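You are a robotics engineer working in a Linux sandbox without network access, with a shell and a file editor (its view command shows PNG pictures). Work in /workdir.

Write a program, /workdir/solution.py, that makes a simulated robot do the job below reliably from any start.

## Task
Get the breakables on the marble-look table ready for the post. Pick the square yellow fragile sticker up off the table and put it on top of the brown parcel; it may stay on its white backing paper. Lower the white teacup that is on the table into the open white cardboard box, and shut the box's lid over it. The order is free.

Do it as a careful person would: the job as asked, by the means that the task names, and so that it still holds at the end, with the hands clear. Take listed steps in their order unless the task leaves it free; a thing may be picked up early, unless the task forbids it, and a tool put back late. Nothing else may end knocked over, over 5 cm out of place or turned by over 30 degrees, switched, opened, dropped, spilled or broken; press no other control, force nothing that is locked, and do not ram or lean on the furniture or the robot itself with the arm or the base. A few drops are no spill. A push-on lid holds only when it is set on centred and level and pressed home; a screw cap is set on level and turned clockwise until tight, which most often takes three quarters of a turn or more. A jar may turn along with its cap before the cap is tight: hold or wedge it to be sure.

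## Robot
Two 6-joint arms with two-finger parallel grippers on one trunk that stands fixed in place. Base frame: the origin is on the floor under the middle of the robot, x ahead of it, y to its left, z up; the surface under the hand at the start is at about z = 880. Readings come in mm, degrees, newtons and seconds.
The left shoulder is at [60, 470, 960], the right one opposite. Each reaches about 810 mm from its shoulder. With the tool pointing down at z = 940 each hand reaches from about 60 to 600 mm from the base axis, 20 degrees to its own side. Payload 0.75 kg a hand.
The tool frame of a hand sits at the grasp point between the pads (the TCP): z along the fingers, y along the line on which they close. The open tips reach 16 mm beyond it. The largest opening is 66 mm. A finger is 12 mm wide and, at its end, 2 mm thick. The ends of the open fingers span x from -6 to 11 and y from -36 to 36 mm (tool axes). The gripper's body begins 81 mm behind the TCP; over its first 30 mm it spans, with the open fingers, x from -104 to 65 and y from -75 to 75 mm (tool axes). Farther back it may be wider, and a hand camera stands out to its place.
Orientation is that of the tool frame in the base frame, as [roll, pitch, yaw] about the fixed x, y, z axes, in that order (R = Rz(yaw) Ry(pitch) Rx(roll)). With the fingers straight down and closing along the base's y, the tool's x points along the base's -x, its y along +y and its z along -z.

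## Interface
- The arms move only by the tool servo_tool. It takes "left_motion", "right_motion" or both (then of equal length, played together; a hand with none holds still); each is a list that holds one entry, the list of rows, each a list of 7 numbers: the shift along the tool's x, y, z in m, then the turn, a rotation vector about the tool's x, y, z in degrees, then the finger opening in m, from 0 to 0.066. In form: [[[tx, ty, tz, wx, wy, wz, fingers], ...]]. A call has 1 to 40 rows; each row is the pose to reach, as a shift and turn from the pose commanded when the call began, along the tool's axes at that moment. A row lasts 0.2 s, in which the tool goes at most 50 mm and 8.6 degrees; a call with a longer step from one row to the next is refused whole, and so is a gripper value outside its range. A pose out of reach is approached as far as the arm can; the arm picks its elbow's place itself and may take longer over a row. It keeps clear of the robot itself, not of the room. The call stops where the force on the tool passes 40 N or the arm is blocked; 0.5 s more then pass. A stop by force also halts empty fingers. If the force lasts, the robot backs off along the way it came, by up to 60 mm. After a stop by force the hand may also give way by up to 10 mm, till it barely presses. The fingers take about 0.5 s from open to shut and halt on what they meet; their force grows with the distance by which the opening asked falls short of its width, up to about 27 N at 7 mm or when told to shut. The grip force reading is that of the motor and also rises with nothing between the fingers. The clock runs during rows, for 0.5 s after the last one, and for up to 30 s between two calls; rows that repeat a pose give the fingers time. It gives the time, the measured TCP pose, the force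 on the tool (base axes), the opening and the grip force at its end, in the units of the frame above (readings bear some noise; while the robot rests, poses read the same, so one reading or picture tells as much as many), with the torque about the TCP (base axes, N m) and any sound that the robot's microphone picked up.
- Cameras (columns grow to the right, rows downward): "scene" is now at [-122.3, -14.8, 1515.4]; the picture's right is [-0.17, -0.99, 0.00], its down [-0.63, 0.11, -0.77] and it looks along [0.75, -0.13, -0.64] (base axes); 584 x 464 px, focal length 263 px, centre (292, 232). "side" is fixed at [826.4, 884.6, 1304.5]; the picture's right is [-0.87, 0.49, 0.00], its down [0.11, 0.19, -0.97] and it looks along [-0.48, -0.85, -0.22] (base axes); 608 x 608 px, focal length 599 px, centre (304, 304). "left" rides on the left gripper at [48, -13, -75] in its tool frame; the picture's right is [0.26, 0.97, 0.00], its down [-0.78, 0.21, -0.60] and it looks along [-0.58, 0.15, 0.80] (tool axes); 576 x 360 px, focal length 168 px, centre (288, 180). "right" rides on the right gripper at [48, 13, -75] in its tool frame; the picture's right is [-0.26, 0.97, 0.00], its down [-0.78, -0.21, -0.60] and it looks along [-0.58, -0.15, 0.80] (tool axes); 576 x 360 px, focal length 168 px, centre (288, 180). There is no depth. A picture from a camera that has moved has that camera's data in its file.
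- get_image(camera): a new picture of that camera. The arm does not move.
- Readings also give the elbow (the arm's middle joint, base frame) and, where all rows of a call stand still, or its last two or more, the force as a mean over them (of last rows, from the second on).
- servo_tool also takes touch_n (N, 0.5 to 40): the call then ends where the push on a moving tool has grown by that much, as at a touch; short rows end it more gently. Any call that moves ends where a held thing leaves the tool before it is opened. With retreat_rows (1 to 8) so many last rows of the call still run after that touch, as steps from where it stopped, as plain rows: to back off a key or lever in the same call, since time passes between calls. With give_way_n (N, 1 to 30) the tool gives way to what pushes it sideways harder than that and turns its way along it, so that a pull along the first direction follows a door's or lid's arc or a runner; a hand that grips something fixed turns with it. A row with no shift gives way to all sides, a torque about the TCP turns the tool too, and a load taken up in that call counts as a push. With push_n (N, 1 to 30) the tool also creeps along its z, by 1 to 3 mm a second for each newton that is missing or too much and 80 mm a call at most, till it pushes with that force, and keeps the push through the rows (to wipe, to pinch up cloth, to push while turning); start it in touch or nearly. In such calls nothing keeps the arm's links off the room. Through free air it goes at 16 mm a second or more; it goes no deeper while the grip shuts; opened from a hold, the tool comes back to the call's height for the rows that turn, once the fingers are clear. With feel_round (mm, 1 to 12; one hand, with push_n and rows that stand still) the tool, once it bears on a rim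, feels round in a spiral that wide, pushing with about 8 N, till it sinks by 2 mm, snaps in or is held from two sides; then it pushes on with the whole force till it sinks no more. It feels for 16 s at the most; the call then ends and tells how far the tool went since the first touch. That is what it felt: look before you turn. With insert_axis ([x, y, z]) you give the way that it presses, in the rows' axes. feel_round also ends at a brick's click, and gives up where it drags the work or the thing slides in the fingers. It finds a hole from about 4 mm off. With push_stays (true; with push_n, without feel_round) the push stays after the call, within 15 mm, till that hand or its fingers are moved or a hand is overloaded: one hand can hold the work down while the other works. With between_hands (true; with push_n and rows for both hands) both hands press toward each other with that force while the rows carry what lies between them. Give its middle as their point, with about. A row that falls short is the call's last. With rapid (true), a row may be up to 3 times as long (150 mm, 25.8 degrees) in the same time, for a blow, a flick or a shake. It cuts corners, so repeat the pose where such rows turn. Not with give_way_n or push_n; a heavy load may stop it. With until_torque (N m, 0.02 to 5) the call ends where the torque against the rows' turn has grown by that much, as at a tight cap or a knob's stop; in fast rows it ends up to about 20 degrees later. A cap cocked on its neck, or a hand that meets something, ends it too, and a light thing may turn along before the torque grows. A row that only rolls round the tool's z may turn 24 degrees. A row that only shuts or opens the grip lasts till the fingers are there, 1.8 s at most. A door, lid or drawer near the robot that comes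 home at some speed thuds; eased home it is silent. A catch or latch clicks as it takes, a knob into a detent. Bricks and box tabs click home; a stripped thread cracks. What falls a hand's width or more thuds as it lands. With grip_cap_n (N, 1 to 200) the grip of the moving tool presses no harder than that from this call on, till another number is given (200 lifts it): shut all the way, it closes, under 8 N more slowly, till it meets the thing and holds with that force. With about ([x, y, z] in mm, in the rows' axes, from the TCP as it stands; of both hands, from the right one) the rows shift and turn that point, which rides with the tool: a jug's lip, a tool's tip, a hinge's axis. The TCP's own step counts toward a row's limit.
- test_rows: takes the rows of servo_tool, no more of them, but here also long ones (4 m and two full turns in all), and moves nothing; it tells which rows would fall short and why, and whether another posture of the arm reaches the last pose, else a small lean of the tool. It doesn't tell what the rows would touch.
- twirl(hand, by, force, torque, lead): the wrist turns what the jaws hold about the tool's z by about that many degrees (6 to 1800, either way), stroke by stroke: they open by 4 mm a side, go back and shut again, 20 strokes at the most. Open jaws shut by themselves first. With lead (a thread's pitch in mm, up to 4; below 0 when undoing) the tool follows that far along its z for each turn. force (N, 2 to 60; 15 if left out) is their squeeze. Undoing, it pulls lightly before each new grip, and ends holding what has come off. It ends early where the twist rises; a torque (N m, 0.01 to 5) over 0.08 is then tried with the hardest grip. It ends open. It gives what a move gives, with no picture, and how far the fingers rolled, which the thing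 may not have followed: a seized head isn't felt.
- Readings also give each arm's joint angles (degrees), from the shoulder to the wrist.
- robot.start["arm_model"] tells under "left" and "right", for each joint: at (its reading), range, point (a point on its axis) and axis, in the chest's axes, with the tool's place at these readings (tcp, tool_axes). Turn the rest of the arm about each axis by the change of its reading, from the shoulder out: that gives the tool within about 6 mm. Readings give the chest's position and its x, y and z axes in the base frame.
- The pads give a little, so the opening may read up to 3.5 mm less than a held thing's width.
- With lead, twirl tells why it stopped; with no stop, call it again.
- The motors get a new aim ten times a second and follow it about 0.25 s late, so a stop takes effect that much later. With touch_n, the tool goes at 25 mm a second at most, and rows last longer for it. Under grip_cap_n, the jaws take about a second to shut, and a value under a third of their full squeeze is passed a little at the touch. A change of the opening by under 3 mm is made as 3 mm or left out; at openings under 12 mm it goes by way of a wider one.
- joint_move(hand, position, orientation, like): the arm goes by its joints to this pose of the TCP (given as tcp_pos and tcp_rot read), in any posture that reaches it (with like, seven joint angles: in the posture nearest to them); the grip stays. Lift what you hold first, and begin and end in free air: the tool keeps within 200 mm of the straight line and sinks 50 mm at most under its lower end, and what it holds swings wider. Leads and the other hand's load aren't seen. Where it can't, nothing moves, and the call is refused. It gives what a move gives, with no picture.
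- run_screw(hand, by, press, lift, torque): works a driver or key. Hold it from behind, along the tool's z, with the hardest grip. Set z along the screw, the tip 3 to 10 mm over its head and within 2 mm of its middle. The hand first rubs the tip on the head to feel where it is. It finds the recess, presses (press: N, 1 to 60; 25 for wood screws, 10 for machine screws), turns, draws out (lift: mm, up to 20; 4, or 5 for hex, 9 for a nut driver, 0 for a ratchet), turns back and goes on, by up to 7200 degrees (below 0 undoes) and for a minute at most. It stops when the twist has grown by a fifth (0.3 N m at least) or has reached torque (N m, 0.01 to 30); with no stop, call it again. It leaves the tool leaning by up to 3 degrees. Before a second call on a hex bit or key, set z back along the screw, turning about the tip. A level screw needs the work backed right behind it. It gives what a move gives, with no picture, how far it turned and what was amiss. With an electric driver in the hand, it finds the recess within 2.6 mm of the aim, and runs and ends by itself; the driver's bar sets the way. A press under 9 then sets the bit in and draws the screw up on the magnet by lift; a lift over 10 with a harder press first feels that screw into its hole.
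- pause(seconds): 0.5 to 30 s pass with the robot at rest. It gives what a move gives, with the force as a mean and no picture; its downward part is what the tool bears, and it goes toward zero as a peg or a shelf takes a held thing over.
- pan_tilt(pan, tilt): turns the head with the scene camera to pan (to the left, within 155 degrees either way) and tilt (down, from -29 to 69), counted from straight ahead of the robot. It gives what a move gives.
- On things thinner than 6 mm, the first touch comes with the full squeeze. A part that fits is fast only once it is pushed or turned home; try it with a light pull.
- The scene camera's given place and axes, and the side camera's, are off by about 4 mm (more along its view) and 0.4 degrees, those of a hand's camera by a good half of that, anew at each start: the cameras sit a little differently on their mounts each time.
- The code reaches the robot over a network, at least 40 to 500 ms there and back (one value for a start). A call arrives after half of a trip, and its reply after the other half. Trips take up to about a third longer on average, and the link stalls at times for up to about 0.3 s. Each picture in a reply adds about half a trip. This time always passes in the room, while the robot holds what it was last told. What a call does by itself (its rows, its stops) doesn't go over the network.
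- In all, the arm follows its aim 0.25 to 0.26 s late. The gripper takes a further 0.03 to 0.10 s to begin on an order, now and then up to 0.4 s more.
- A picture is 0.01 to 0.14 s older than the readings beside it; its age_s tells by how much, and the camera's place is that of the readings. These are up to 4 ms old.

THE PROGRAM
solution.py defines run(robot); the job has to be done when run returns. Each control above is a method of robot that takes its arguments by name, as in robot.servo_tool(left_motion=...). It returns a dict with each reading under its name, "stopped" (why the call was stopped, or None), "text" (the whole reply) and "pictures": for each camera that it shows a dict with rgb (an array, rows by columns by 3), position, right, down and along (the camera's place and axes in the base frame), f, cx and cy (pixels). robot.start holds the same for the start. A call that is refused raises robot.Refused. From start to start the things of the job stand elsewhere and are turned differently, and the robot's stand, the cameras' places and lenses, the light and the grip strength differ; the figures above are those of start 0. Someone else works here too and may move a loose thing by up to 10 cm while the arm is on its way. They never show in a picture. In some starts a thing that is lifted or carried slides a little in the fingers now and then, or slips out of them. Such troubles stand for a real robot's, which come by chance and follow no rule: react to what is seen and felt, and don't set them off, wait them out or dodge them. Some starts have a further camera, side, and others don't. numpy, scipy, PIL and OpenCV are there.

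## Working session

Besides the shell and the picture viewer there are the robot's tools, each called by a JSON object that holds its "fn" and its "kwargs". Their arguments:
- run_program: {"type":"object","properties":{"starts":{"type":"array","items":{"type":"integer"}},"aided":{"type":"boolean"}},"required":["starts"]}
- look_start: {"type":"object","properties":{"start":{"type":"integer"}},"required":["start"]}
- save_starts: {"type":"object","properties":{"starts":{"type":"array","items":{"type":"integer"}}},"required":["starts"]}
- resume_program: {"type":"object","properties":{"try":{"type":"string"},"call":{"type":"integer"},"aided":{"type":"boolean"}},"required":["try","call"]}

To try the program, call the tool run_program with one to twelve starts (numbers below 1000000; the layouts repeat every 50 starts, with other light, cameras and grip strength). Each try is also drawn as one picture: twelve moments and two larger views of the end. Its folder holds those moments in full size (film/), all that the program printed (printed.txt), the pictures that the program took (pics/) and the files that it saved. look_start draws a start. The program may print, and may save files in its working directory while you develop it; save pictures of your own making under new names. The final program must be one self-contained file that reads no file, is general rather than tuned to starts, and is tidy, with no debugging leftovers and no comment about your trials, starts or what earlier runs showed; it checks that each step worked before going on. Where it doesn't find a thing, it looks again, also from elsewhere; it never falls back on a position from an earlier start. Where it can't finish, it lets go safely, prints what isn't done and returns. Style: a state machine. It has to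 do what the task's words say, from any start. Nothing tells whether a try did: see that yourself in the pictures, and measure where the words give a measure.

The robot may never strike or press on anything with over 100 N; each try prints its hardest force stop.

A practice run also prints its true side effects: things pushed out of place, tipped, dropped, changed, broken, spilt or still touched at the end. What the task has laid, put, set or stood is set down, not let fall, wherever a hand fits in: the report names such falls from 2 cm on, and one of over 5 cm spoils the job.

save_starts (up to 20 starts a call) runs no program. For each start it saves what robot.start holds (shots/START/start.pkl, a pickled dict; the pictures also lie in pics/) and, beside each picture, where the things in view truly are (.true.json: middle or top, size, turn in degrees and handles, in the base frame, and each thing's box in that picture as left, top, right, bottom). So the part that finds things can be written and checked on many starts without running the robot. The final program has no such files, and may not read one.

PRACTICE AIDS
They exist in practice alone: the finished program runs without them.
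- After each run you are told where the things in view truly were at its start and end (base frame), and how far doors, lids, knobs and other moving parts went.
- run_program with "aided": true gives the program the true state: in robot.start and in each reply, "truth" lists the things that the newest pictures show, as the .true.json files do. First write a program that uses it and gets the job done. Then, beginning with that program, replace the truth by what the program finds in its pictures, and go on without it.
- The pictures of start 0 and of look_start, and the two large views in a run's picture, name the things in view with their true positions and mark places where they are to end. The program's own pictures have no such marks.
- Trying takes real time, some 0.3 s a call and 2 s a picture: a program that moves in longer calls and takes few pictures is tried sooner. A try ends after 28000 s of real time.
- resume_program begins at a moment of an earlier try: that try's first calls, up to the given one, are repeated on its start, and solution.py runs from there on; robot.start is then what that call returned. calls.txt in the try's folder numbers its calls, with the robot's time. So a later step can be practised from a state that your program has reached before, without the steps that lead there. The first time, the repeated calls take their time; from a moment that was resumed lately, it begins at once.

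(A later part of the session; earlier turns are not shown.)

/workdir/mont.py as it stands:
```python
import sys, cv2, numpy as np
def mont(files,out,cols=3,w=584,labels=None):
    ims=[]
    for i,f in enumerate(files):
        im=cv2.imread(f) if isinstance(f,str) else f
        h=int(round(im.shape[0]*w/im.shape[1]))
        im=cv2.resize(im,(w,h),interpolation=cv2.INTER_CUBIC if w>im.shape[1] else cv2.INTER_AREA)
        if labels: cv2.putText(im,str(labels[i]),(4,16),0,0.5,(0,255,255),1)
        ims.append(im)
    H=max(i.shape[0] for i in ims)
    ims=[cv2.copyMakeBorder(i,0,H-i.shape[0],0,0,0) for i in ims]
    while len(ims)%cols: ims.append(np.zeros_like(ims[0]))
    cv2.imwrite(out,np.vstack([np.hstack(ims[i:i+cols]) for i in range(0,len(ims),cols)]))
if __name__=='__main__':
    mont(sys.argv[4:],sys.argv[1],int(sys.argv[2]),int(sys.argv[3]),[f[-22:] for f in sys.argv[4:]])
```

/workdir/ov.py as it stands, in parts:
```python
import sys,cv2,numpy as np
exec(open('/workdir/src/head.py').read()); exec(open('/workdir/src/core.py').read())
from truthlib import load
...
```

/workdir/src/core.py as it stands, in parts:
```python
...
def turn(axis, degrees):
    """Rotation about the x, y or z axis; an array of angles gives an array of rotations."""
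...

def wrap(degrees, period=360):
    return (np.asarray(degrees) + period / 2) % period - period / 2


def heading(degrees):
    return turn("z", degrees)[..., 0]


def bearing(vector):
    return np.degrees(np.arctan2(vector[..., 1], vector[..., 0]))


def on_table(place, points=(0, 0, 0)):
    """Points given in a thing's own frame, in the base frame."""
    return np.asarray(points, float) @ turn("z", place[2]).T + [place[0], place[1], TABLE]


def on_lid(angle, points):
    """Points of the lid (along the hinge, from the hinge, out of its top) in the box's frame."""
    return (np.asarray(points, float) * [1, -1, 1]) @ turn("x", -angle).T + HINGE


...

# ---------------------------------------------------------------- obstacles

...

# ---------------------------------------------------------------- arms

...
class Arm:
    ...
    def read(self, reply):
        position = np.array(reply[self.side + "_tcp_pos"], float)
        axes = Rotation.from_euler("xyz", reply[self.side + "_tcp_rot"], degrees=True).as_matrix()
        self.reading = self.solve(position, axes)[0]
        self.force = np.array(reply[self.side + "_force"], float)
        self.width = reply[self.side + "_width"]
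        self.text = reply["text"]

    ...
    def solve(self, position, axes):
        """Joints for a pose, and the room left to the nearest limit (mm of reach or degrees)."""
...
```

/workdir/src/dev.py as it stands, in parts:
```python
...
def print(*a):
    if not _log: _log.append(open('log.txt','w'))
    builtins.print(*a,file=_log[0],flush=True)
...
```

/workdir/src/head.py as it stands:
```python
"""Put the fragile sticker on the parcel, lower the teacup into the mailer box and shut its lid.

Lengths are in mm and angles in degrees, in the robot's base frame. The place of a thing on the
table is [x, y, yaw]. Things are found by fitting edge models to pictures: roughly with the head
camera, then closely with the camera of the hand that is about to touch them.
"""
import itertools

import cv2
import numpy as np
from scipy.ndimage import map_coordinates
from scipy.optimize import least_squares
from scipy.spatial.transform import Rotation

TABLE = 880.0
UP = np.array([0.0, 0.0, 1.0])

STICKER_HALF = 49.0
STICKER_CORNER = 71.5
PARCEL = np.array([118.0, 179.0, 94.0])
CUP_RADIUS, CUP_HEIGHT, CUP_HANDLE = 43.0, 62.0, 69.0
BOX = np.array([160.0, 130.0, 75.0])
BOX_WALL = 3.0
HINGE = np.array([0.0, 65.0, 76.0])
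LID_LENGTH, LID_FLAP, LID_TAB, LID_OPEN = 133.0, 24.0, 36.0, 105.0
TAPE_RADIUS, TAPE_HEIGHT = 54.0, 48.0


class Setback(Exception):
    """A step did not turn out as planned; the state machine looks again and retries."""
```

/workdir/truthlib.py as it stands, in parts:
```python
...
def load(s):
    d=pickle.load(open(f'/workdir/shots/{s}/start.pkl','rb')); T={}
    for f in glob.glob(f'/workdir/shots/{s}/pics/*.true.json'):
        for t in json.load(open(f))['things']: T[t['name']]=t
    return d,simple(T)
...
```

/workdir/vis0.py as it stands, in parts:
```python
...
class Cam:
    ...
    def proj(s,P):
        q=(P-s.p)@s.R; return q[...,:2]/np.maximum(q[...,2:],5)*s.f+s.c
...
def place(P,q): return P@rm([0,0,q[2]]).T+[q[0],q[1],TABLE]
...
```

View /workdir/tmp/a.png

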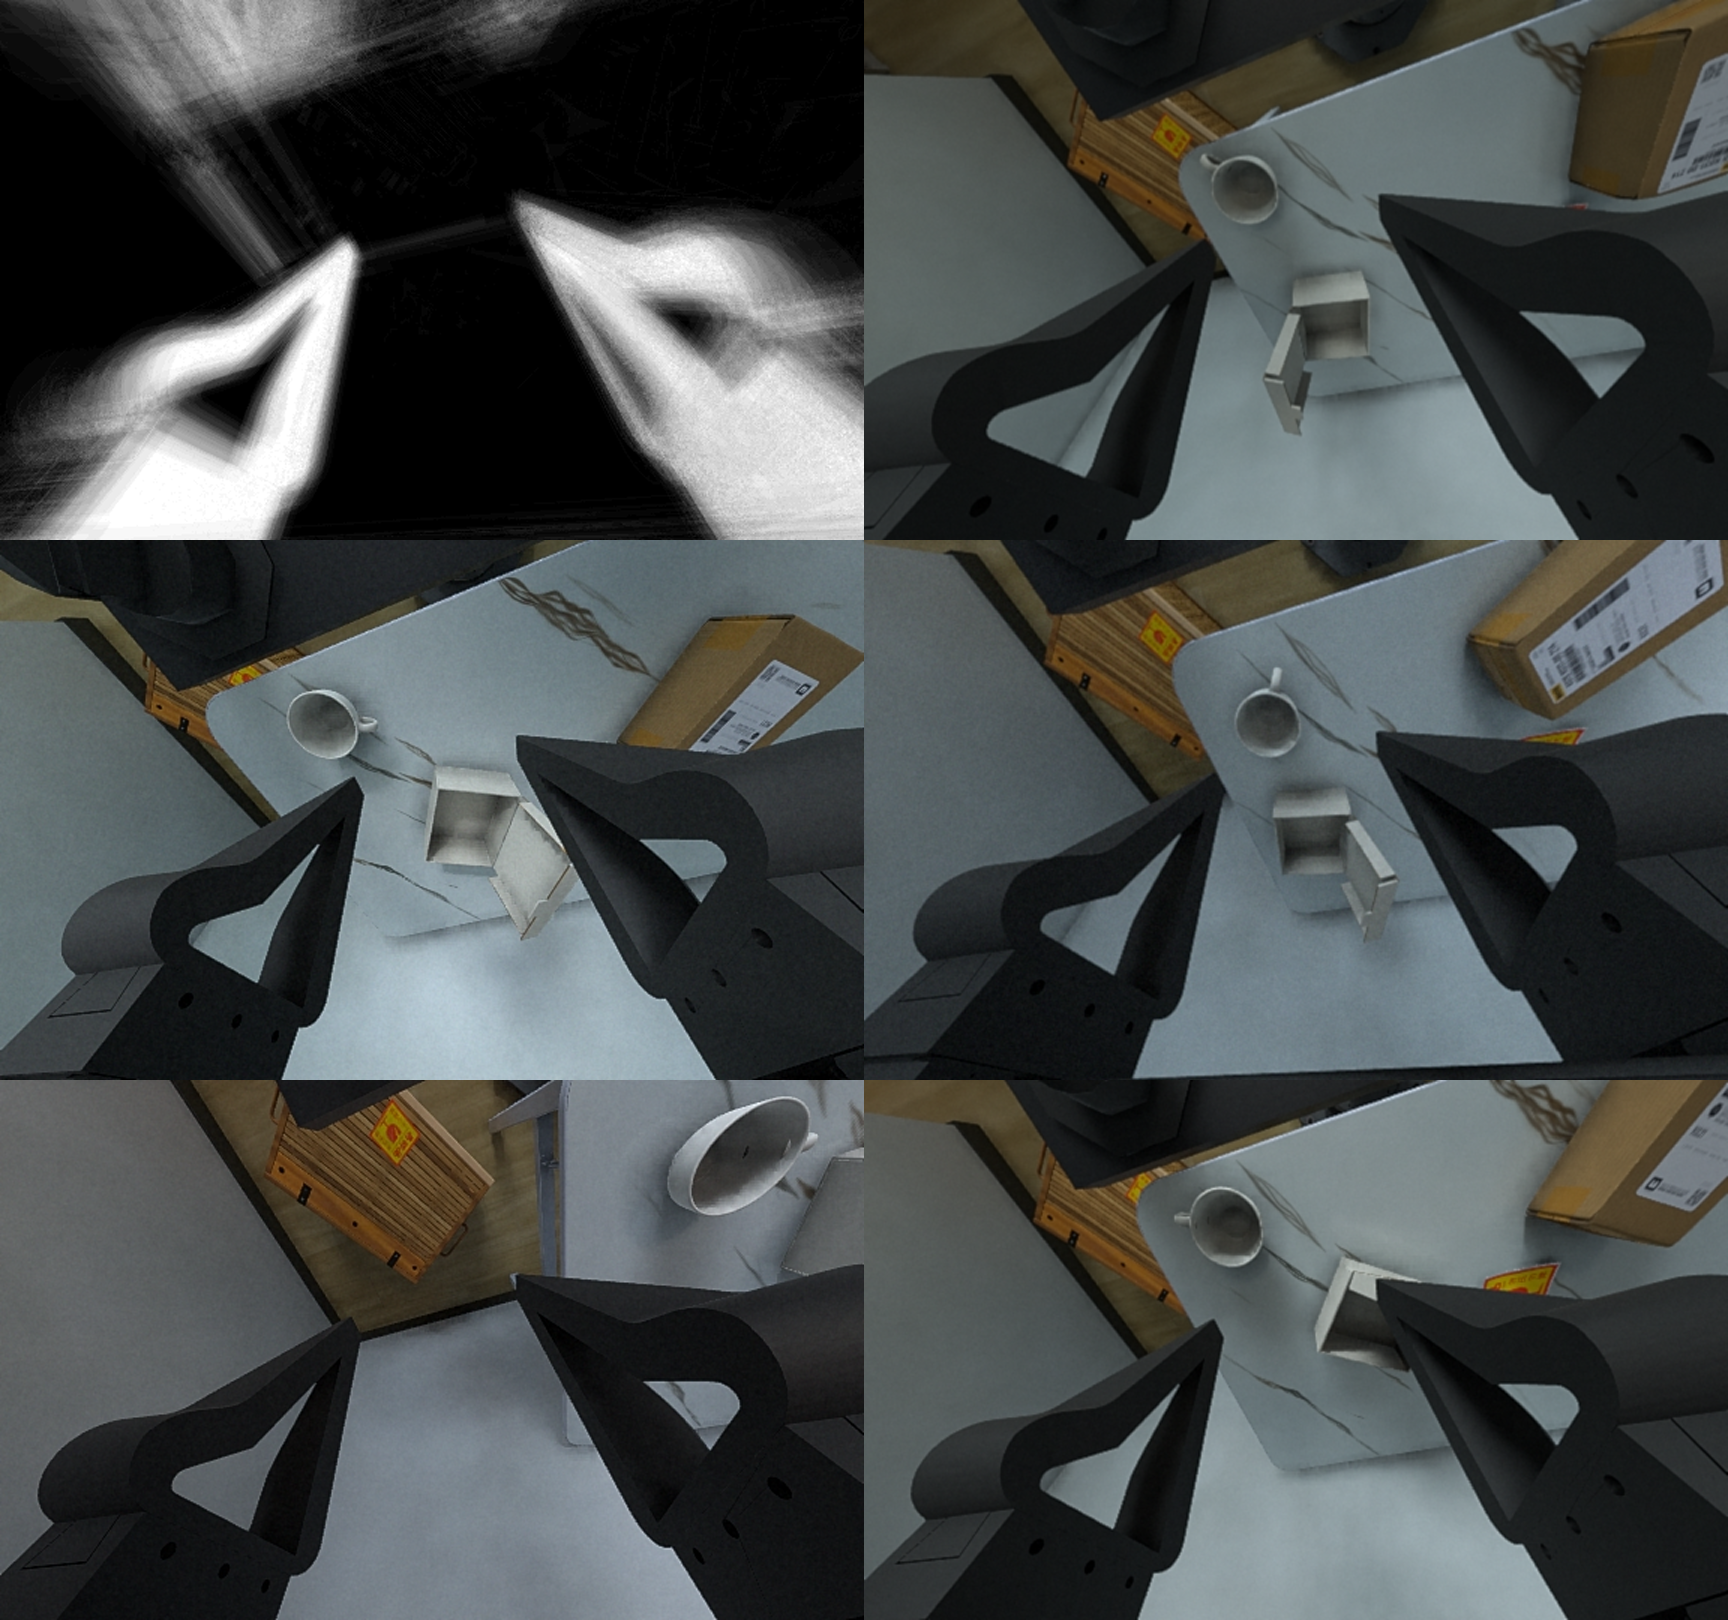

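```bash
cd /workdir && python3 - <<'EOF'
from truthlib import load
import numpy as np
d,T=load(3)
print(d.keys())
for k,p in d['pictures'].items(): print(k,{a:b for a,b in p.items() if a!='rgb'})
print(d['right_tcp_pos'],d['right_tcp_rot'])
import json,glob
print(open(sorted(glob.glob('runs/012_start*/pics/*_left.json'))[5]).read())
# table / hand colour stats
from vis0 import Cam
import cv2
for s in range(0,40,4):
    d,T=load(s); c=Cam(d['pictures']['scene']); im=c.rgb.astype(float)
    def col(P):
        u=c.proj(np.array(P,float)).round().astype(int); return im[u[1]-1:u[1]+2,u[0]-1:u[0]+2].mean((0,1))
    def w(v): return round((v[0]-v[2])/(v[0]+v[2]+20),2)
    a=np.radians(T['parcel'][2]); pp=[T['parcel'][0]+48*np.cos(a),T['parcel'][1]+48*np.sin(a),974]
    print(s,'table',col([760,50,880]).round(),w(col([760,50,880])),'parcel',col(pp).round(),w(col(pp)),'st',col([T['sticker'][0]+25,T['sticker'][1],883]).round(),w(col([T['sticker'][0]+25,T['sticker'][1],883])),'cup',col([*T['cup'][:2],930]).round(),w(col([*T['cup'][:2],930])))
EOF
```

```text
dict_keys(['stopped', 'text', 't', 'left_tcp_pos', 'left_tcp_rot', 'left_force', 'left_torque', 'left_width', 'left_grasp_force', 'left_joint angles', 'left_elbow', 'right_tcp_pos', 'right_tcp_rot', 'right_force', 'right_torque', 'right_width', 'right_grasp_force', 'right_joint angles', 'right_elbow', 'chest position', 'chest axes', 'head pan, tilt', 'pictures', 'arm_model'])
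scene {'position': array([-126.7,    3.9, 1505.1]), 'right': array([ 0.0487, -0.9988,  0.    ]), 'down': array([-0.7328, -0.0358, -0.6795]), 'along': array([ 0.6787,  0.0331, -0.7337]), 'f': 299.7, 'cx': 292.0, 'cy': 232.0, 'age_s': 0.024}
right {'position': array([ 248.4, -180.8, 1270.3]), 'right': array([ 0.2546,  0.967 , -0.0091]), 'down': array([ 0.7798, -0.1996,  0.5934]), 'along': array([ 0.5719, -0.1582, -0.8049]), 'f': 168.4, 'cx': 288.0, 'cy': 180.0, 'age_s': 0.031}
left {'position': array([ 253.7,  457.8, 1265.7]), 'right': array([-0.2586,  0.9659,  0.0033]), 'down': array([0.7797, 0.2068, 0.5911]), 'along': array([ 0.5703,  0.1554, -0.8066]), 'f': 168.4, 'cx': 288.0, 'cy': 180.0, 'age_s': 0.025}
side {'position': array([ 545.2, -893.1, 1338.1]), 'right': array([0.9826, 0.186 , 0.    ]), 'down': array([ 0.0674, -0.356 , -0.932 ]), 'along': array([-0.1733,  0.9158, -0.3623]), 'f': 623.1, 'cx': 304.0, 'cy': 304.0, 'age_s': 0.047}
[295.2, -195.2, 1195.6] [-179.6, -0.4, -179.9]
{"position": [461.3, 33.0, 1033.5], "right": [0.2161, -0.8688, 0.4453], "down": [-0.9363, -0.055, 0.347], "along": [-0.277, -0.492, -0.8254], "f": 168.4, "cx": 288.0, "cy": 180.0, "age_s": 0.025}
0 table [105. 117. 113.] -0.03 parcel [78. 65. 39.] 0.28 st [126.  81.   8.] 0.77 cup [63. 63. 55.] 0.06
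4 table [103. 106. 105.] -0.01 parcel [91. 69. 43.] 0.31 st [135.  89.   6.] 0.8 cup [95. 93. 84.] 0.06
8 table [125. 136. 143.] -0.06 parcel [114. 106.  98.] 0.07 st [180. 141.  20.] 0.73 cup [128. 129. 128.] -0.0
12 table [109. 126. 139.] -0.11 parcel [96. 81. 57.] 0.22 st [140.  69.  10.] 0.77 cup [69. 69. 66.] 0.02
16 table [127. 151. 172.] -0.14 parcel [107.  95.  72.] 0.17 st [152. 126.   8.] 0.8 cup [51. 61. 64.] -0.1
20 table [ 99. 106. 102.] -0.01 parcel [81. 65. 43.] 0.26 st [130.  99.   4.] 0.82 cup [78. 77. 68.] 0.06
24 table [ 91. 102. 108.] -0.08 parcel [80. 72. 58.] 0.14 st [138. 100.   8.] 0.78 cup [58. 58. 55.] 0.02
28 table [ 94. 106. 112.] -0.08 parcel [101. 103. 107.] -0.03 st [131. 109.   8.] 0.77 cup [70. 71. 67.] 0.02
32 table [130. 144. 146.] -0.05 parcel [93. 75. 51.] 0.26 st [150. 116.   1.] 0.88 cup [116. 116. 109.] 0.03
36 table [118. 126. 126.] -0.03 parcel [99. 81. 59.] 0.22 st [182. 146.  18.] 0.74 cup [91. 91. 84.] 0.04
```

```bash
cd /workdir && python3 - <<'EOF'
import re
s=open('src/core.py').read()
a=s.index('# ---------------------------------------------------------------- obstacles'); b=s.index('# ---------------------------------------------------------------- arms')
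open('src/geom.py','w').write(s[:a]); open('src/arm.py','w').write(s[b:])
EOF
mv src/core.py core_old.py
cat > src/things.py <<'EOF'
# ---------------------------------------------------------------- things

class Block:
    def __init__(self, centre, size, axes=np.eye(3)):
        self.centre, self.size, self.axes = np.asarray(centre, float), np.asarray(size, float), axes

    def placed(self, place):
        return Block(on_table(place, self.centre), self.size, turn("z", place[2]) @ self.axes)

    def distance(self, points):
        gap = np.abs((points - self.centre) @ self.axes) - self.size / 2
        return np.linalg.norm(np.maximum(gap, 0), axis=-1) + np.minimum(gap.max(-1), 0)

    def hides(self, eye, points):
        start, ray = (points - self.centre) @ self.axes, (eye - points) @ self.axes + 1e-9
        one, other = (-self.size / 2 - start) / ray, (self.size / 2 - start) / ray
        enter = np.maximum(np.minimum(one, other).max(-1), 3 / np.linalg.norm(ray, axis=-1))
        return enter < np.minimum(np.maximum(one, other).min(-1), 1)


class Drum:
    def __init__(self, centre, radius, height):
        self.centre, self.radius, self.height = np.asarray(centre, float), radius, height

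    def placed(self, place):
        return Drum(on_table(place, self.centre), self.radius, self.height)

    def distance(self, points):
        side = np.linalg.norm((points - self.centre)[..., :2], axis=-1) - self.radius
        above = np.abs(points[..., 2] - self.centre[2]) - self.height / 2
        return np.hypot(np.maximum(side, 0), np.maximum(above, 0)) + np.minimum(np.maximum(side, above), 0)

    def hides(self, eye, points):
        way = points + np.linspace(4, 200, 40)[:, None, None] * unit(eye - points)
        return (self.distance(way) < -2).any(0)


def polyline(corners, spacing=10):
    """Edgels along a chain of corners. An edgel is a point and a second one a little along the edge."""
    edgels = []
    for start, end in zip(np.asarray(corners, float), corners[1:]):
        count = max(int(np.linalg.norm(end - start) / spacing), 1)
        points = start + (end - start) * (np.arange(count)[:, None] + 0.5) / count
        edgels.append(np.stack([points, points + unit(end - start)], 1))
    return np.concatenate(edgels)


def rectangle(half_x, half_y, z):
    return np.array([(x * half_x, y * half_y, z) for x, y in [(1, 1), (-1, 1), (-1, -1), (1, -1), (1, 1)]], float)


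def cuboid(size, top_inset=0.0):
    x, y, z = size / [2, 2, 1]
    uprights = [polyline([corner, corner + UP * z]) for corner in rectangle(x, y, 0)[:4]]
    return np.concatenate([polyline(rectangle(x - top_inset, y - top_inset, z)), polyline(rectangle(x, y, 0))] + uprights)


def circle(radius, z, angles=np.arange(0, 360, 9)):
    return (np.asarray(radius)[..., None, None] * heading(np.stack([angles, angles + 1], -1))
            + np.asarray(z)[..., None, None] * UP)


def round_outline(profile, eye):
    """The outline of a body of revolution with the given (radius, z) profile, seen from the eye."""
    radius, z = polyline(profile, 4)[:, 0].T
    slope = np.gradient(radius, z)
    cosine = (radius + slope * (eye[2] - z)) / (np.hypot(eye[0], eye[1]) + 1e-6)
    seen = cosine < 1
    return np.concatenate([circle(radius[seen], z[seen], bearing(eye) + side * np.degrees(np.arccos(cosine[seen])))
                           for side in (1, -1)])


class Thing:
    """A thing's model in its own frame: solids, edges, and spots whose colour is known."""

    period = 360
    channel = "all"
    warmth = (-0.15, 0.17)

    def __init__(self):
        self.place = None

    def solids(self):
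        return []

    def obstacles(self):
        return [] if self.place is None else [solid.placed(self.place) for solid in self.solids()]

    def unhidden(self, edgels, eye):
        for solid in self.solids():
            edgels = edgels[~solid.hides(eye, edgels[:, 0])]
        return edgels


class Sticker(Thing):
    """The sheet curls: the two corners on its x axis stand clear of what it lies on."""

    name, period, channel, warmth, yaw_step = "sticker", 180, "warm", (0.5, 1.0), 10
    spots = np.array([(x, y, 4) for x in (-24, 0, 24) for y in (-24, 0, 24)], float)

    @staticmethod
    def height(x, y):
        return 0.5 + 13.5 * (x / 69) ** 2 + 3.5 * (y / 69) ** 2

    def edges(self, eye):
        edgels = polyline(rectangle(49, 49, 0) @ turn("z", 45).T, 7)
        edgels[..., 2] = self.height(edgels[..., 0], edgels[..., 1])
        return edgels


class Parcel(Thing):
    name, period, warmth, yaw_step = "parcel", 180, (0.17, 0.55), 6
    spots = np.concatenate([polyline(rectangle(49, 80, 94), 45)[:, 0]])

    def solids(self):
        return [Block(PARCEL * UP / 2, PARCEL)]

    def edges(self, eye):
        return self.unhidden(cuboid(PARCEL), eye)


class Tape(Thing):
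    name, period, warmth, yaw_step = "tape", 1, (0.42, 1.0), 1
    spots = circle(46, TAPE_HEIGHT, np.arange(0, 360, 40))[:, 0]

    def solids(self):
        return [Drum(UP * TAPE_HEIGHT / 2, TAPE_RADIUS, TAPE_HEIGHT)]

    def edges(self, eye):
        rings = [circle(TAPE_RADIUS, TAPE_HEIGHT), circle(38, TAPE_HEIGHT), circle(TAPE_RADIUS, 0)]
        return self.unhidden(np.concatenate(rings), eye)


class Cup(Thing):
    """The handle points along x. It is left out of the edges until its direction is known."""

    name, period, yaw_step = "cup", 1, 1
    spots = circle(36, CUP_HEIGHT, np.arange(0, 360, 60))[:, 0]
    profile = np.array([(23, 4), (31, 13), (38.5, 26), (42, 40), (43, 60)], float)
    loop = np.array([(46, 0, 50), (54, 0, 53), (61, 0, 48), (64.5, 0, 39), (61, 0, 29), (52, 0, 22), (40, 0, 19)])

    def solids(self):
        return [Drum((0, 0, 46), CUP_RADIUS, 32), Drum((0, 0, 15), 32, 30), Block((55, 0, 38), (30, 12, 40))]

    def edges(self, eye):
        return np.concatenate([circle(CUP_RADIUS - 1.5, CUP_HEIGHT - 0.5), round_outline(self.profile, eye)])

    def handle_edges(self, eye):
        middle = polyline(self.loop, 3)
        aside = 5 * unit(np.cross(middle[:, 1] - middle[:, 0], eye - middle[:, 0]))[:, None]
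        edgels = np.concatenate([middle + aside, middle - aside])
        return edgels[~self.solids()[0].hides(eye, edgels[:, 0])]


class Box(Thing):
    """The hinge runs along x on the +y side; `lid` is the angle by which the lid stands open."""

    name, yaw_step = "box", 6
    spots = polyline(rectangle(65, 50, 70), 50)[:, 0]

    def __init__(self):
        super().__init__()
        self.lid = LID_OPEN

    def walls(self):
        x, y, z = BOX
        return ([Block((side * (x - WALL) / 2, 0, z / 2), (WALL, y, z)) for side in (1, -1)]
                + [Block((0, side * (y - WALL) / 2, z / 2), (x, WALL, z)) for side in (1, -1)])

    def lid_parts(self, angle):
        parts = [((0, LID_LENGTH / 2, 0), (BOX[0], LID_LENGTH, WALL)),
                 ((0, LID_LENGTH - 1, -LID_FLAP / 2), (BOX[0], WALL, LID_FLAP)),
                 ((0, LID_LENGTH - 1, -LID_TAB / 2), (34, WALL, LID_TAB))]
        parts += [((side * 82, 70, -9), (WALL, 110, 18)) for side in (1, -1)]
        return [Block(on_lid(angle, centre), size, turn("x", -angle)) for centre, size in parts]

    def solids(self):
        return self.walls() + self.lid_parts(self.lid)

    def lid_edges(self, angle):
        far = LID_LENGTH
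        chains = [[(81, 0, 0), (81, far, 0), (-81, far, 0), (-81, 0, 0)],
                  [(80, far, 0), (80, far, -LID_FLAP), (17, far, -LID_FLAP)],
                  [(-80, far, 0), (-80, far, -LID_FLAP), (-17, far, -LID_FLAP)],
                  [(17, far, -LID_TAB), (-17, far, -LID_TAB)],
                  [(82, 15, -18), (82, 125, -18)], [(-82, 15, -18), (-82, 125, -18)]]
        return np.concatenate([polyline(on_lid(angle, chain)) for chain in chains])

    def edges(self, eye):
        return self.unhidden(np.concatenate([cuboid(BOX, WALL / 2), self.lid_edges(self.lid)]), eye)


EOF
python3 - <<'EOF'
s=open('/workdir/src/geom.py').read()
s=s.replace('''def wrap(degrees''','''def unit(vector):
    return vector / np.linalg.norm(vector, axis=-1, keepdims=True)


def wrap(degrees''')
open('/workdir/src/geom.py','w').write(s)
s=open('/workdir/src/head.py').read()
s=s.replace('BOX_WALL = 3.0','WALL = 2.5')
open('/workdir/src/head.py','w').write(s)
EOF
cat > ov2.py <<'EOF'
import sys,cv2,numpy as np
for f in('head','geom','things'): exec(open(f'/workdir/src/{f}.py').read())
from truthlib import load
from vis0 import Cam
from mont import mont
def crop(pic,c,half,w=640,gamma=.7):
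    cam=Cam(pic); uv=cam.proj(np.array(c,float)); z=(c-cam.p)@cam.R[:,2]; k=w/(2*half*cam.f/z)
    im=pic['rgb'][...,::-1]; im=cv2.warpAffine(im,np.array([[k,0,w/2-k*uv[0]],[0,k,w/2-k*uv[1]]]),(w,w),flags=cv2.INTER_CUBIC)
    im=np.clip(255*(im/np.percentile(im,99.5))**gamma,0,255).astype(np.uint8)
    return im,(lambda P:(cam.proj(np.array(P,float))-uv)*k+w/2)
ims=[]
for s,n in ((39,'box'),(1,'box'),(17,'box'),(35,'cup'),(27,'cup'),(3,'cup')):
    d,T=load(s); t={'box':Box,'cup':Cup}[n](); pl=T[n]; pic=d['pictures']['side']
    im,pr=crop(pic,on_table(pl,(0,20,105) if n=='box' else (0,0,30)),150 if n=='box' else 75)
    eye=(pic['position']-on_table(pl))@turn('z',pl[2]); E=t.edges(eye)
    if n=='cup': E=np.concatenate([E,t.handle_edges(eye)])
    for u in pr(on_table(pl,E[:,0])): cv2.circle(im,tuple(u.round().astype(int)),2,(0,0,255),-1)
    ims.append(im)
mont(ims,'tmp/a.png',3,640,['']*6)
EOF
python3 ov2.py
```

```text
(no output)
```

View /workdir/tmp/a.png

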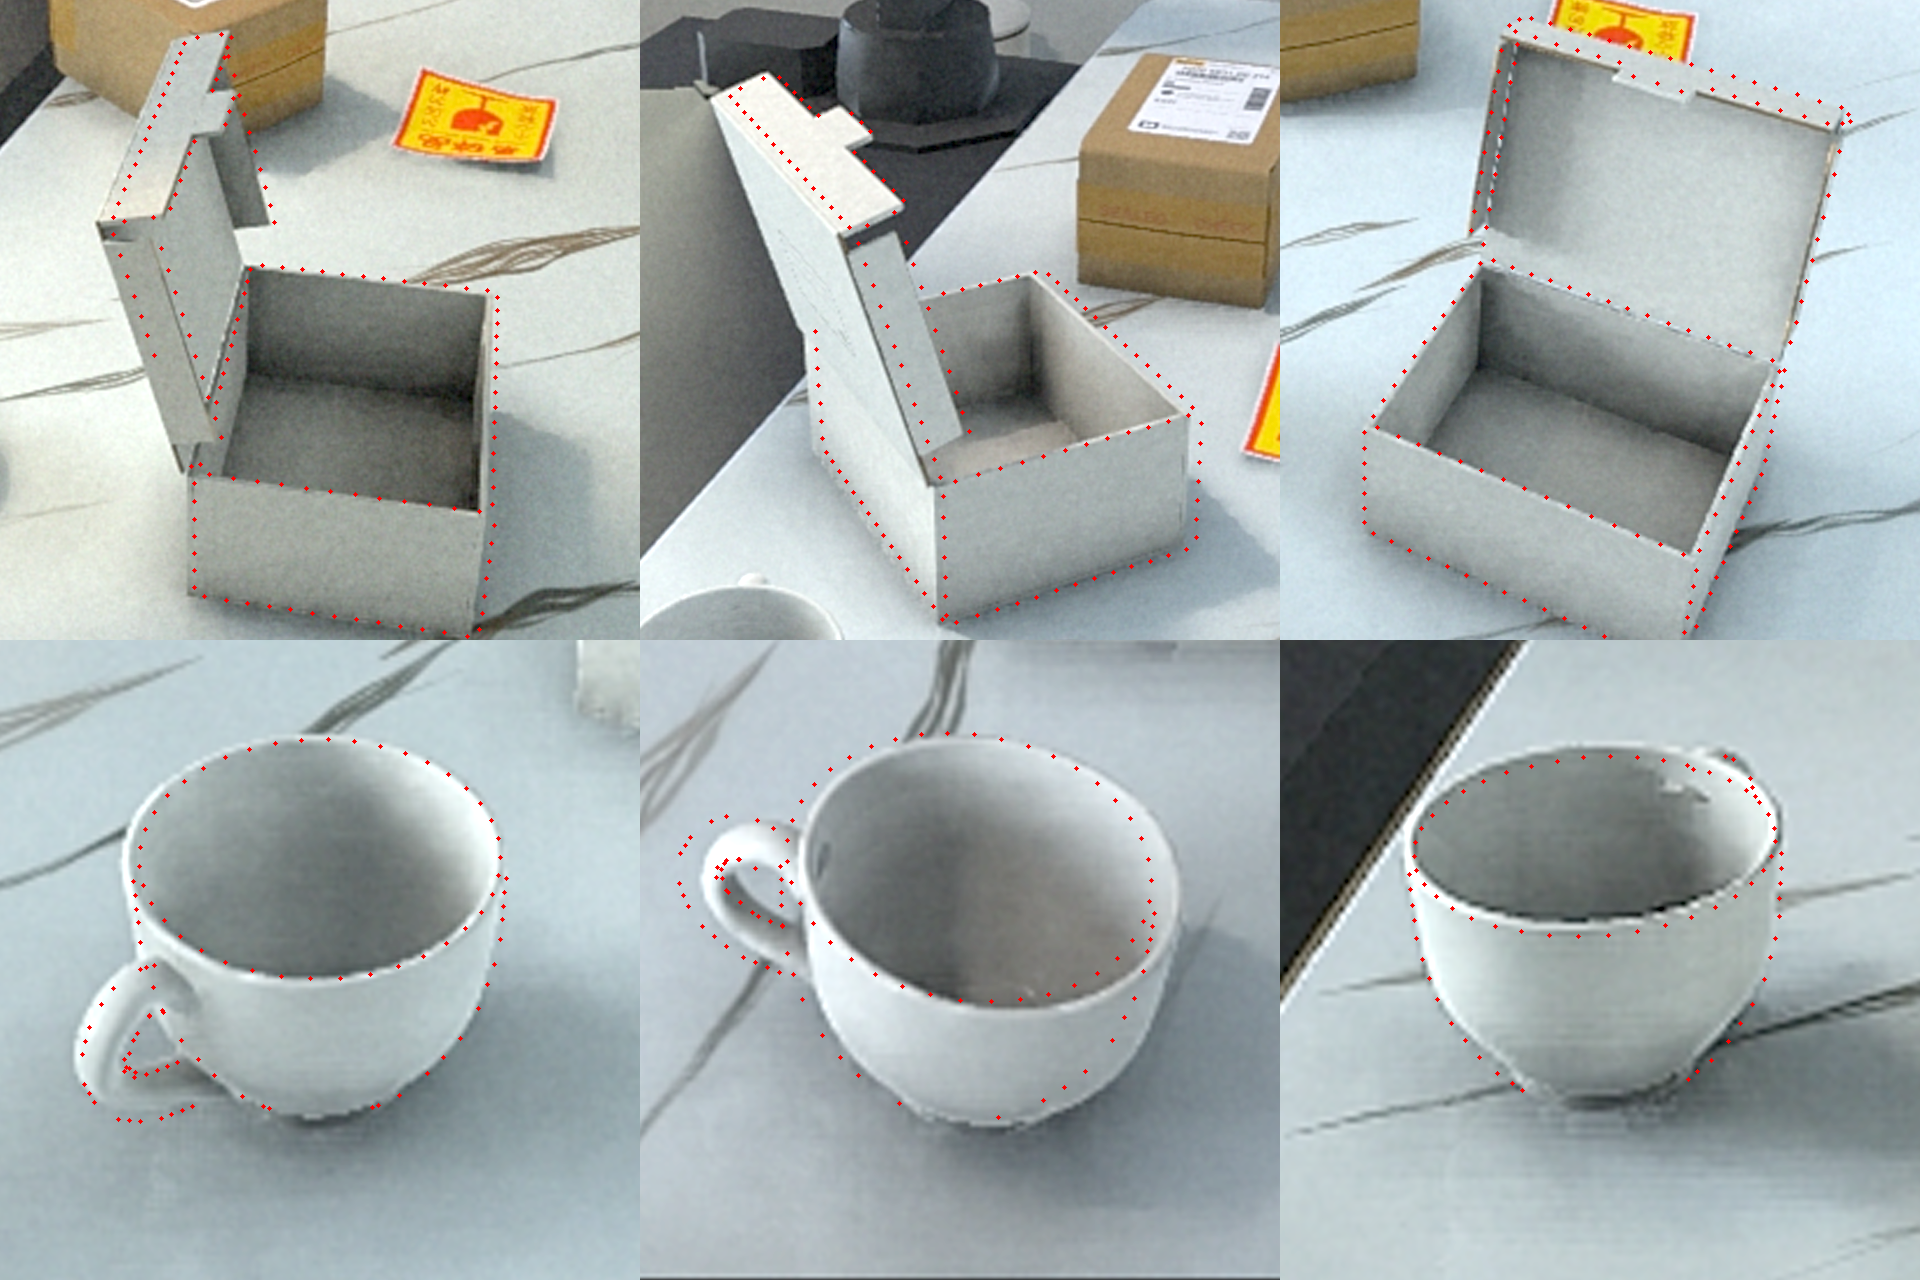

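```bash
cd /workdir && cat > src/vision.py <<'EOF'
# ---------------------------------------------------------------- vision

def camera_pose(picture):
    axes = np.column_stack([picture["right"], picture["down"], picture["along"]])
    return np.array(picture["position"], float), Rotation.from_matrix(axes).as_matrix()


def sample(image, pixels, order=1):
    return map_coordinates(image, [pixels[..., 1], pixels[..., 0]], order=order)


def edge_field(channels):
    """Per pixel, a complex number: twice the direction across the edge, and a strength up to 1."""
    total = 0
    for channel in channels:
        slope = cv2.Sobel(channel, cv2.CV_32F, 1, 0) + 1j * cv2.Sobel(channel, cv2.CV_32F, 0, 1)
        total = total + (slope / (np.median(np.abs(slope)) + 1e-3)) ** 2
    return total / (cv2.dilate(np.abs(total), np.ones((5, 5))) + 8)


class View:
    """A picture, where its camera was, and which of its pixels the robot itself does not cover."""

    def __init__(self, picture, holder=None):
        self.holder = holder
        self.focal, self.middle = picture["f"], np.array([picture["cx"], picture["cy"]]) - 0.5
        self.fixed_pose = camera_pose(picture)
        self.reading = holder.reading_at(*self.fixed_pose) if holder else None
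        rgb = cv2.GaussianBlur(picture["rgb"].astype(np.float32), (0, 0), 0.6)
        rgb /= np.median(rgb[rgb[..., 2] >= np.percentile(rgb[..., 2], 65)], axis=0)
        red, blue, self.grey = rgb[..., 0], rgb[..., 2], rgb.mean(2)
        self.warmth = (red - blue) / (red + blue + 0.15)
        self.fields = {"all": edge_field([self.grey, cv2.GaussianBlur(red - blue, (0, 0), 0.7)]),
                       "warm": edge_field([np.clip(self.warmth, 0.1, 0.7) + self.warmth / 8])}
        self.free = np.ones_like(self.grey)

    def pose(self, change=0):
        """Position and axes of the camera; `change` is added to the joint offsets of the arm that holds it."""
        if not self.holder:
            return self.fixed_pose
        position, axes = self.holder.pose(self.reading + self.holder.offset + change)
        return position + axes @ self.holder.eye, axes @ self.holder.eye_axes

    def cover(self, centres, radii):
        """Mark the pixels in front of which these spheres stand."""
        height, width = self.grey.shape
        rows, columns = np.mgrid[1:height:3, 1:width:3]
        rays = unit(np.dstack([columns - self.middle[0], rows - self.middle[1], np.full(rows.shape, self.focal)]))
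        covered = np.zeros(rows.shape, bool)
        for centre, radius in zip(self.relative(centres), radii):
            if centre @ centre > radius ** 2:
                covered |= rays @ centre > np.sqrt(centre @ centre - radius ** 2)
        self.free *= cv2.resize((~covered).astype(np.float32), (width, height)) > 0.9

    def relative(self, points, change=0):
        position, axes = self.pose(change)
        return (points - position) @ axes

    def pixels(self, relative):
        return relative[..., :2] / np.maximum(relative[..., 2:], 1e-3) * self.focal + self.middle

    def project(self, relative_edgels):
        """Pixels of the edgels, and their normals in the picture as complex numbers."""
        pixels = self.pixels(relative_edgels)
        step = pixels[..., 1, :] - pixels[..., 0, :]
        normal = step[..., 1] - 1j * step[..., 0]
        return pixels[..., 0, :], normal / (np.abs(normal) + 1e-9)

    def shows(self, points):
        return sample(self.free, self.pixels(self.relative(points)), 0) > 0

    def evidence(self, channel, pixels, normal, reach):
        """How strongly edges of the right direction respond at these distances across the edgels."""
        across = np.stack([normal.real, normal.imag], -1)
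        field = sample(self.fields[channel] * self.free, pixels[:, None] + reach[:, None] * across[:, None])
        return np.maximum(2.5 * (field * np.conj(normal[:, None]) ** 2).real - 1.5 * np.abs(field), 0)

    def align(self, channel, model, spread, widths):
        """Find the unknowns, a priori within spread of 0, for which model's edgels lie on the picture's edges."""
        spread = np.asarray(spread, float)
        x = np.zeros(len(spread))
        for width in np.repeat(widths, 3):
            pixels, normal = self.project(model(x))
            reach = np.arange(-2.5 * width - 1, 2.5 * width + 1.01, 0.5)
            weights = self.evidence(channel, pixels, normal, reach) ** 2 * np.exp(-0.5 * (reach / width) ** 2)
            mass = weights.sum(1) + 1e-9
            miss = 1.3 * weights @ reach / mass
            trust = mass / (mass + 0.3) / (0.4 + 0.5 * width) ** 2
            slopes = []
            for nudge in np.eye(len(x)) * 0.05:
                moved = self.pixels(model(x + nudge)[:, 0]) - pixels
                slopes.append((moved[:, 0] * normal.real + moved[:, 1] * normal.imag) / 0.05)
            slopes = np.array(slopes)
            x = x + np.linalg.solve(slopes * trust @ slopes.T + np.diag(spread ** -2),
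                                    slopes * trust @ miss - x / spread ** 2)
        return x

    def support(self, channel, relative_edgels):
        """Per edgel, from 0 to 1, whether the picture has an edge there."""
        pixels, normal = self.project(relative_edgels)
        return np.minimum(2 * self.evidence(channel, pixels, normal, np.array([-1.0, 0.0, 1.0])).max(1), 1)


EOF
cat > t6.py <<'EOF'
import numpy as np,cv2
for f in('head','geom','things','vision'): exec(open(f'/workdir/src/{f}.py').read())
from truthlib import load
from mont import mont
E=np.array([48,13,-75.]); 
def mount(d,side):
    p,R=camera_pose(d['pictures'][side]); T=Rotation.from_euler('xyz',d[side+'_tcp_rot'],degrees=True).as_matrix()
    return (p-d[side+'_tcp_pos'])@T, T.T@R
D=[load(s)[0] for s in range(40)]
for side in('left','right'):
    M=[mount(d,side) for d in D]; print(side,np.mean([m[0] for m in M],0),np.std([m[0] for m in M],0),'\n',np.mean([m[1] for m in M],0).round(4),np.std([m[1] for m in M],0).max())
p=np.mean([m[0] for m in M],0); R=np.mean([m[1] for m in M],0)
def back(u,v,y):
    r=R@np.array([(u/1.5-288)/168.4,(v/1.5-180)/168.4,1]); return (p+r*(y-p[1])/r[1]).round(1)
for uv in[(352,235),(360,248),(345,350),(327,460)]: print('L',back(*uv,-33))
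for uv in[(515,195),(513,212),(570,315),(640,440)]: print('R',back(*uv,33))
for y in(40,45,50,55): print(back(230,308,-y),back(630,228,y))
EOF
python3 t6.py
```

```text
left [ 47.51281671 -12.58679367 -74.94225224] [0.7824527  0.67369892 0.14950228] 
 [[ 2.562e-01 -7.758e-01 -5.766e-01]
 [ 9.666e-01  2.056e-01  1.528e-01]
 [ 1.000e-04 -5.965e-01  8.026e-01]] 0.0011229504050059673
right [ 47.43312995  12.63750048 -74.35091763] [0.98610693 0.87607198 0.17074578] 
 [[-2.560e-01 -7.758e-01 -5.767e-01]
 [ 9.667e-01 -2.053e-01 -1.529e-01]
 [ 2.000e-04 -5.966e-01  8.025e-01]] 0.0010470962254497738
L [  6.3 -33.   19.5]
L [ -1.1 -33.   20.6]
L [-13.4 -33.  -23.5]
L [-20.4 -33.  -51.6]
R [ 8.6 33.  14. ]
R [-0.5 33.  19.3]
R [ -4.   33.  -32.5]
R [ -5.4  33.  -58.2]
[ 20.5 -40.  -35.1] [ 19.7  40.  -35.7]
[ 18.  -45.  -31.4] [ 14.6  45.  -28.7]
[ 15.4 -50.  -27.7] [  9.5  50.  -21.6]
[ 12.9 -55.  -24. ] [  4.5  55.  -14.6]
```

```bash
cd /workdir && cat > t7.py <<'EOF'
import numpy as np,cv2
for f in('head','geom','things','vision'): exec(open(f'/workdir/src/{f}.py').read())
np.set_printoptions(precision=2,suppress=True,linewidth=200)
from truthlib import load
from mont import mont
def mount(d,side):
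    p,R=camera_pose(d['pictures'][side]); T=Rotation.from_euler('xyz',d[side+'_tcp_rot'],degrees=True).as_matrix()
    return (p-d[side+'_tcp_pos'])@T, T.T@R
V=[]
for s in range(40):
    d=load(s)[0]
    for side in('right','left'): V.append((View(d['pictures'][side]),*mount(d,side),1 if side=='right' else -1,d['pictures'][side]['rgb']))
C=np.array([[(20,-41,-33),(6.3,-33,19.5),(-1.1,-33,20.6),(-20,-33,-50)],[(19,41,-33),(8.6,33,14),(-.5,33,19.3),(-5.3,33,-55)]],float)
def model(C): return np.concatenate([polyline(c,3) for c in C])
for it in range(4):
    E=model(C); X=[]; S=[]
    for v,p,R,m,rgb in V:
        f=lambda x:(E*[1,m,1]-p-x@R.T)@R
        x=v.align('all',f,[2,2,4],[8,4,2,1]); X.append(x); S.append(v.support('all',f(x)).mean())
    X=np.array(X); print(it,'mean',X[0::2].mean(0),X[1::2].mean(0),'std',X.std(0),'supp',np.mean(S),np.min(S))
    # refine the corners
    Xc=X-X.mean(0)*[0,1,1]; Xc[0::2,0]-=(X[0::2,0].mean()-X[1::2,0].mean())/2; Xc[1::2,0]+=(X[0::2,0].mean()-X[1::2,0].mean())/2
    n=[max(int(np.linalg.norm(b-a)/3),1) for c in C for a,b in zip(c,c[1:])]
    def mod(C):
        o=[];k=0
        for c in C:
            for a,b in zip(c,c[1:]):
                t=(np.arange(n[k])[:,None]+.5)/n[k]; k+=1; o.append(a+(b-a)*t)
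        return np.concatenate(o)
    obs=[]
    for (v,p,R,m,rgb),x in zip(V,X):
        px,nr=v.project((E*[1,m,1]-p-x@R.T)@R); r=np.arange(-4,4.1,.25); w=v.evidence('all',px,nr,r)**2*np.exp(-.5*(r/2.5)**2); ms=w.sum(1)
        N=np.c_[nr.real,nr.imag]; obs.append((px+N*(w@r/(ms+1e-9))[:,None],N,ms>1))
    def res(z):
        P=mod(C+z[:24].reshape(C.shape)); o=[]; XX=z[24:].reshape(-1,3)
        for (v,p,R,m,rgb),x,(t,N,ok) in zip(V,XX,obs): o.append(((v.pixels((P*[1,m,1]-p-x@R.T)@R)-t)*N).sum(1)[ok]/.6)
        return np.concatenate(o+[z[:24]/3,(XX/[2,2,4]).ravel(),20*(XX*np.array([[v[3],1,1] for v in V])).mean(0)])
    r=least_squares(res,np.r_[np.zeros(24),X.ravel()],loss='soft_l1',max_nfev=6); C=C+r.x[:24].reshape(C.shape); print(C.round(1).tolist(),np.median(np.abs(r.fun))*.6)
print(X[:20].T)
ims=[]
for i in np.argsort(S)[[0,1,2,40]]:
    v,p,R,m,rgb=V[i]; im=cv2.resize((255*(rgb[...,::-1]/255)**.6).astype(np.uint8),None,fx=2,fy=2)
    for u in v.pixels((E[:,0]*[1,m,1]-p-X[i]@R.T)@R): cv2.circle(im,tuple((u*2+.5).round().astype(int)),1,(0,0,255),-1)
    ims.append(im[200:700,200:950])
mont(ims,'tmp/a.png',2,750,['']*4)
EOF
time python3 t7.py
```

```text
0 mean [1.18 0.27 0.71] [-1.12  0.76  1.37] std [1.94 1.55 2.6 ] supp 0.7548721193950015 0.6687193106356129
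[[[20.2, -41.9, -32.8], [6.4, -32.8, 18.9], [-3.6, -32.8, 18.5], [-20.3, -34.3, -49.9]], [[18.2, 40.8, -33.2], [9.2, 33.7, 13.9], [-1.3, 33.6, 17.0], [-7.9, 33.7, -54.8]]] 0.15364814059997436
1 mean [ 1.19 -0.01  0.58] [-1.1   0.42  1.44] std [1.91 1.56 2.5 ] supp 0.8194719180163583 0.7425751677793495
[[[20.2, -43.0, -32.6], [7.0, -32.5, 18.1], [-3.1, -32.5, 17.8], [-21.0, -35.0, -49.7]], [[15.9, 41.2, -33.5], [10.0, 33.6, 14.1], [-0.9, 33.4, 14.5], [-11.7, 35.1, -54.4]]] 0.14330817713944266
2 mean [ 1.11 -0.34  0.56] [-0.99  0.01  1.52] std [1.87 1.6  2.54] supp 0.9253348086614637 0.8037080352873219
[[[17.5, -55.2, -30.8], [8.9, -32.4, 14.4], [-1.0, -32.4, 14.3], [-23.5, -38.5, -49.0]], [[19.5, 36.0, -33.7], [13.5, 30.3, 3.9], [0.9, 32.0, 10.9], [-28.5, 40.6, -51.6]]] 0.13377432957337065
3 mean [-0.1   0.14 -0.94] [0.24 0.42 0.19] std [1.63 1.58 2.71] supp 0.9422890946774789 0.8705673361077483
[[[18.6, -52.5, -31.9], [9.3, -31.6, 14.2], [0.2, -31.0, 12.8], [-23.3, -38.0, -49.1]], [[18.1, 38.0, -32.2], [12.7, 31.3, 6.5], [1.9, 32.0, 9.8], [-24.4, 39.5, -53.4]]] 0.10212621536475132
[[ 0.74  0.56  0.93 -0.08  2.09 -0.19 -3.11  1.79 -3.11  1.52 -0.81 -2.91 -0.49 -2.33  1.69  2.06 -1.33  1.81 -2.49  1.36]
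 [-2.14 -0.66  0.81  3.39  1.13 -1.08 -1.67 -0.7  -2.44  0.12  3.62  2.16  0.03  0.12  3.67  1.2  -0.87  2.43 -0.4   1.  ]
 [ 2.52 -2.41  4.22  1.78 -1.51  1.7   0.99  0.12 -0.71 -1.42 -1.65 -2.34 -2.18  0.13  0.96  4.22 -1.09 -1.18 -3.58 -0.93]]
real	0m16.728s
user	0m19.921s
sys	0m0.781s
```

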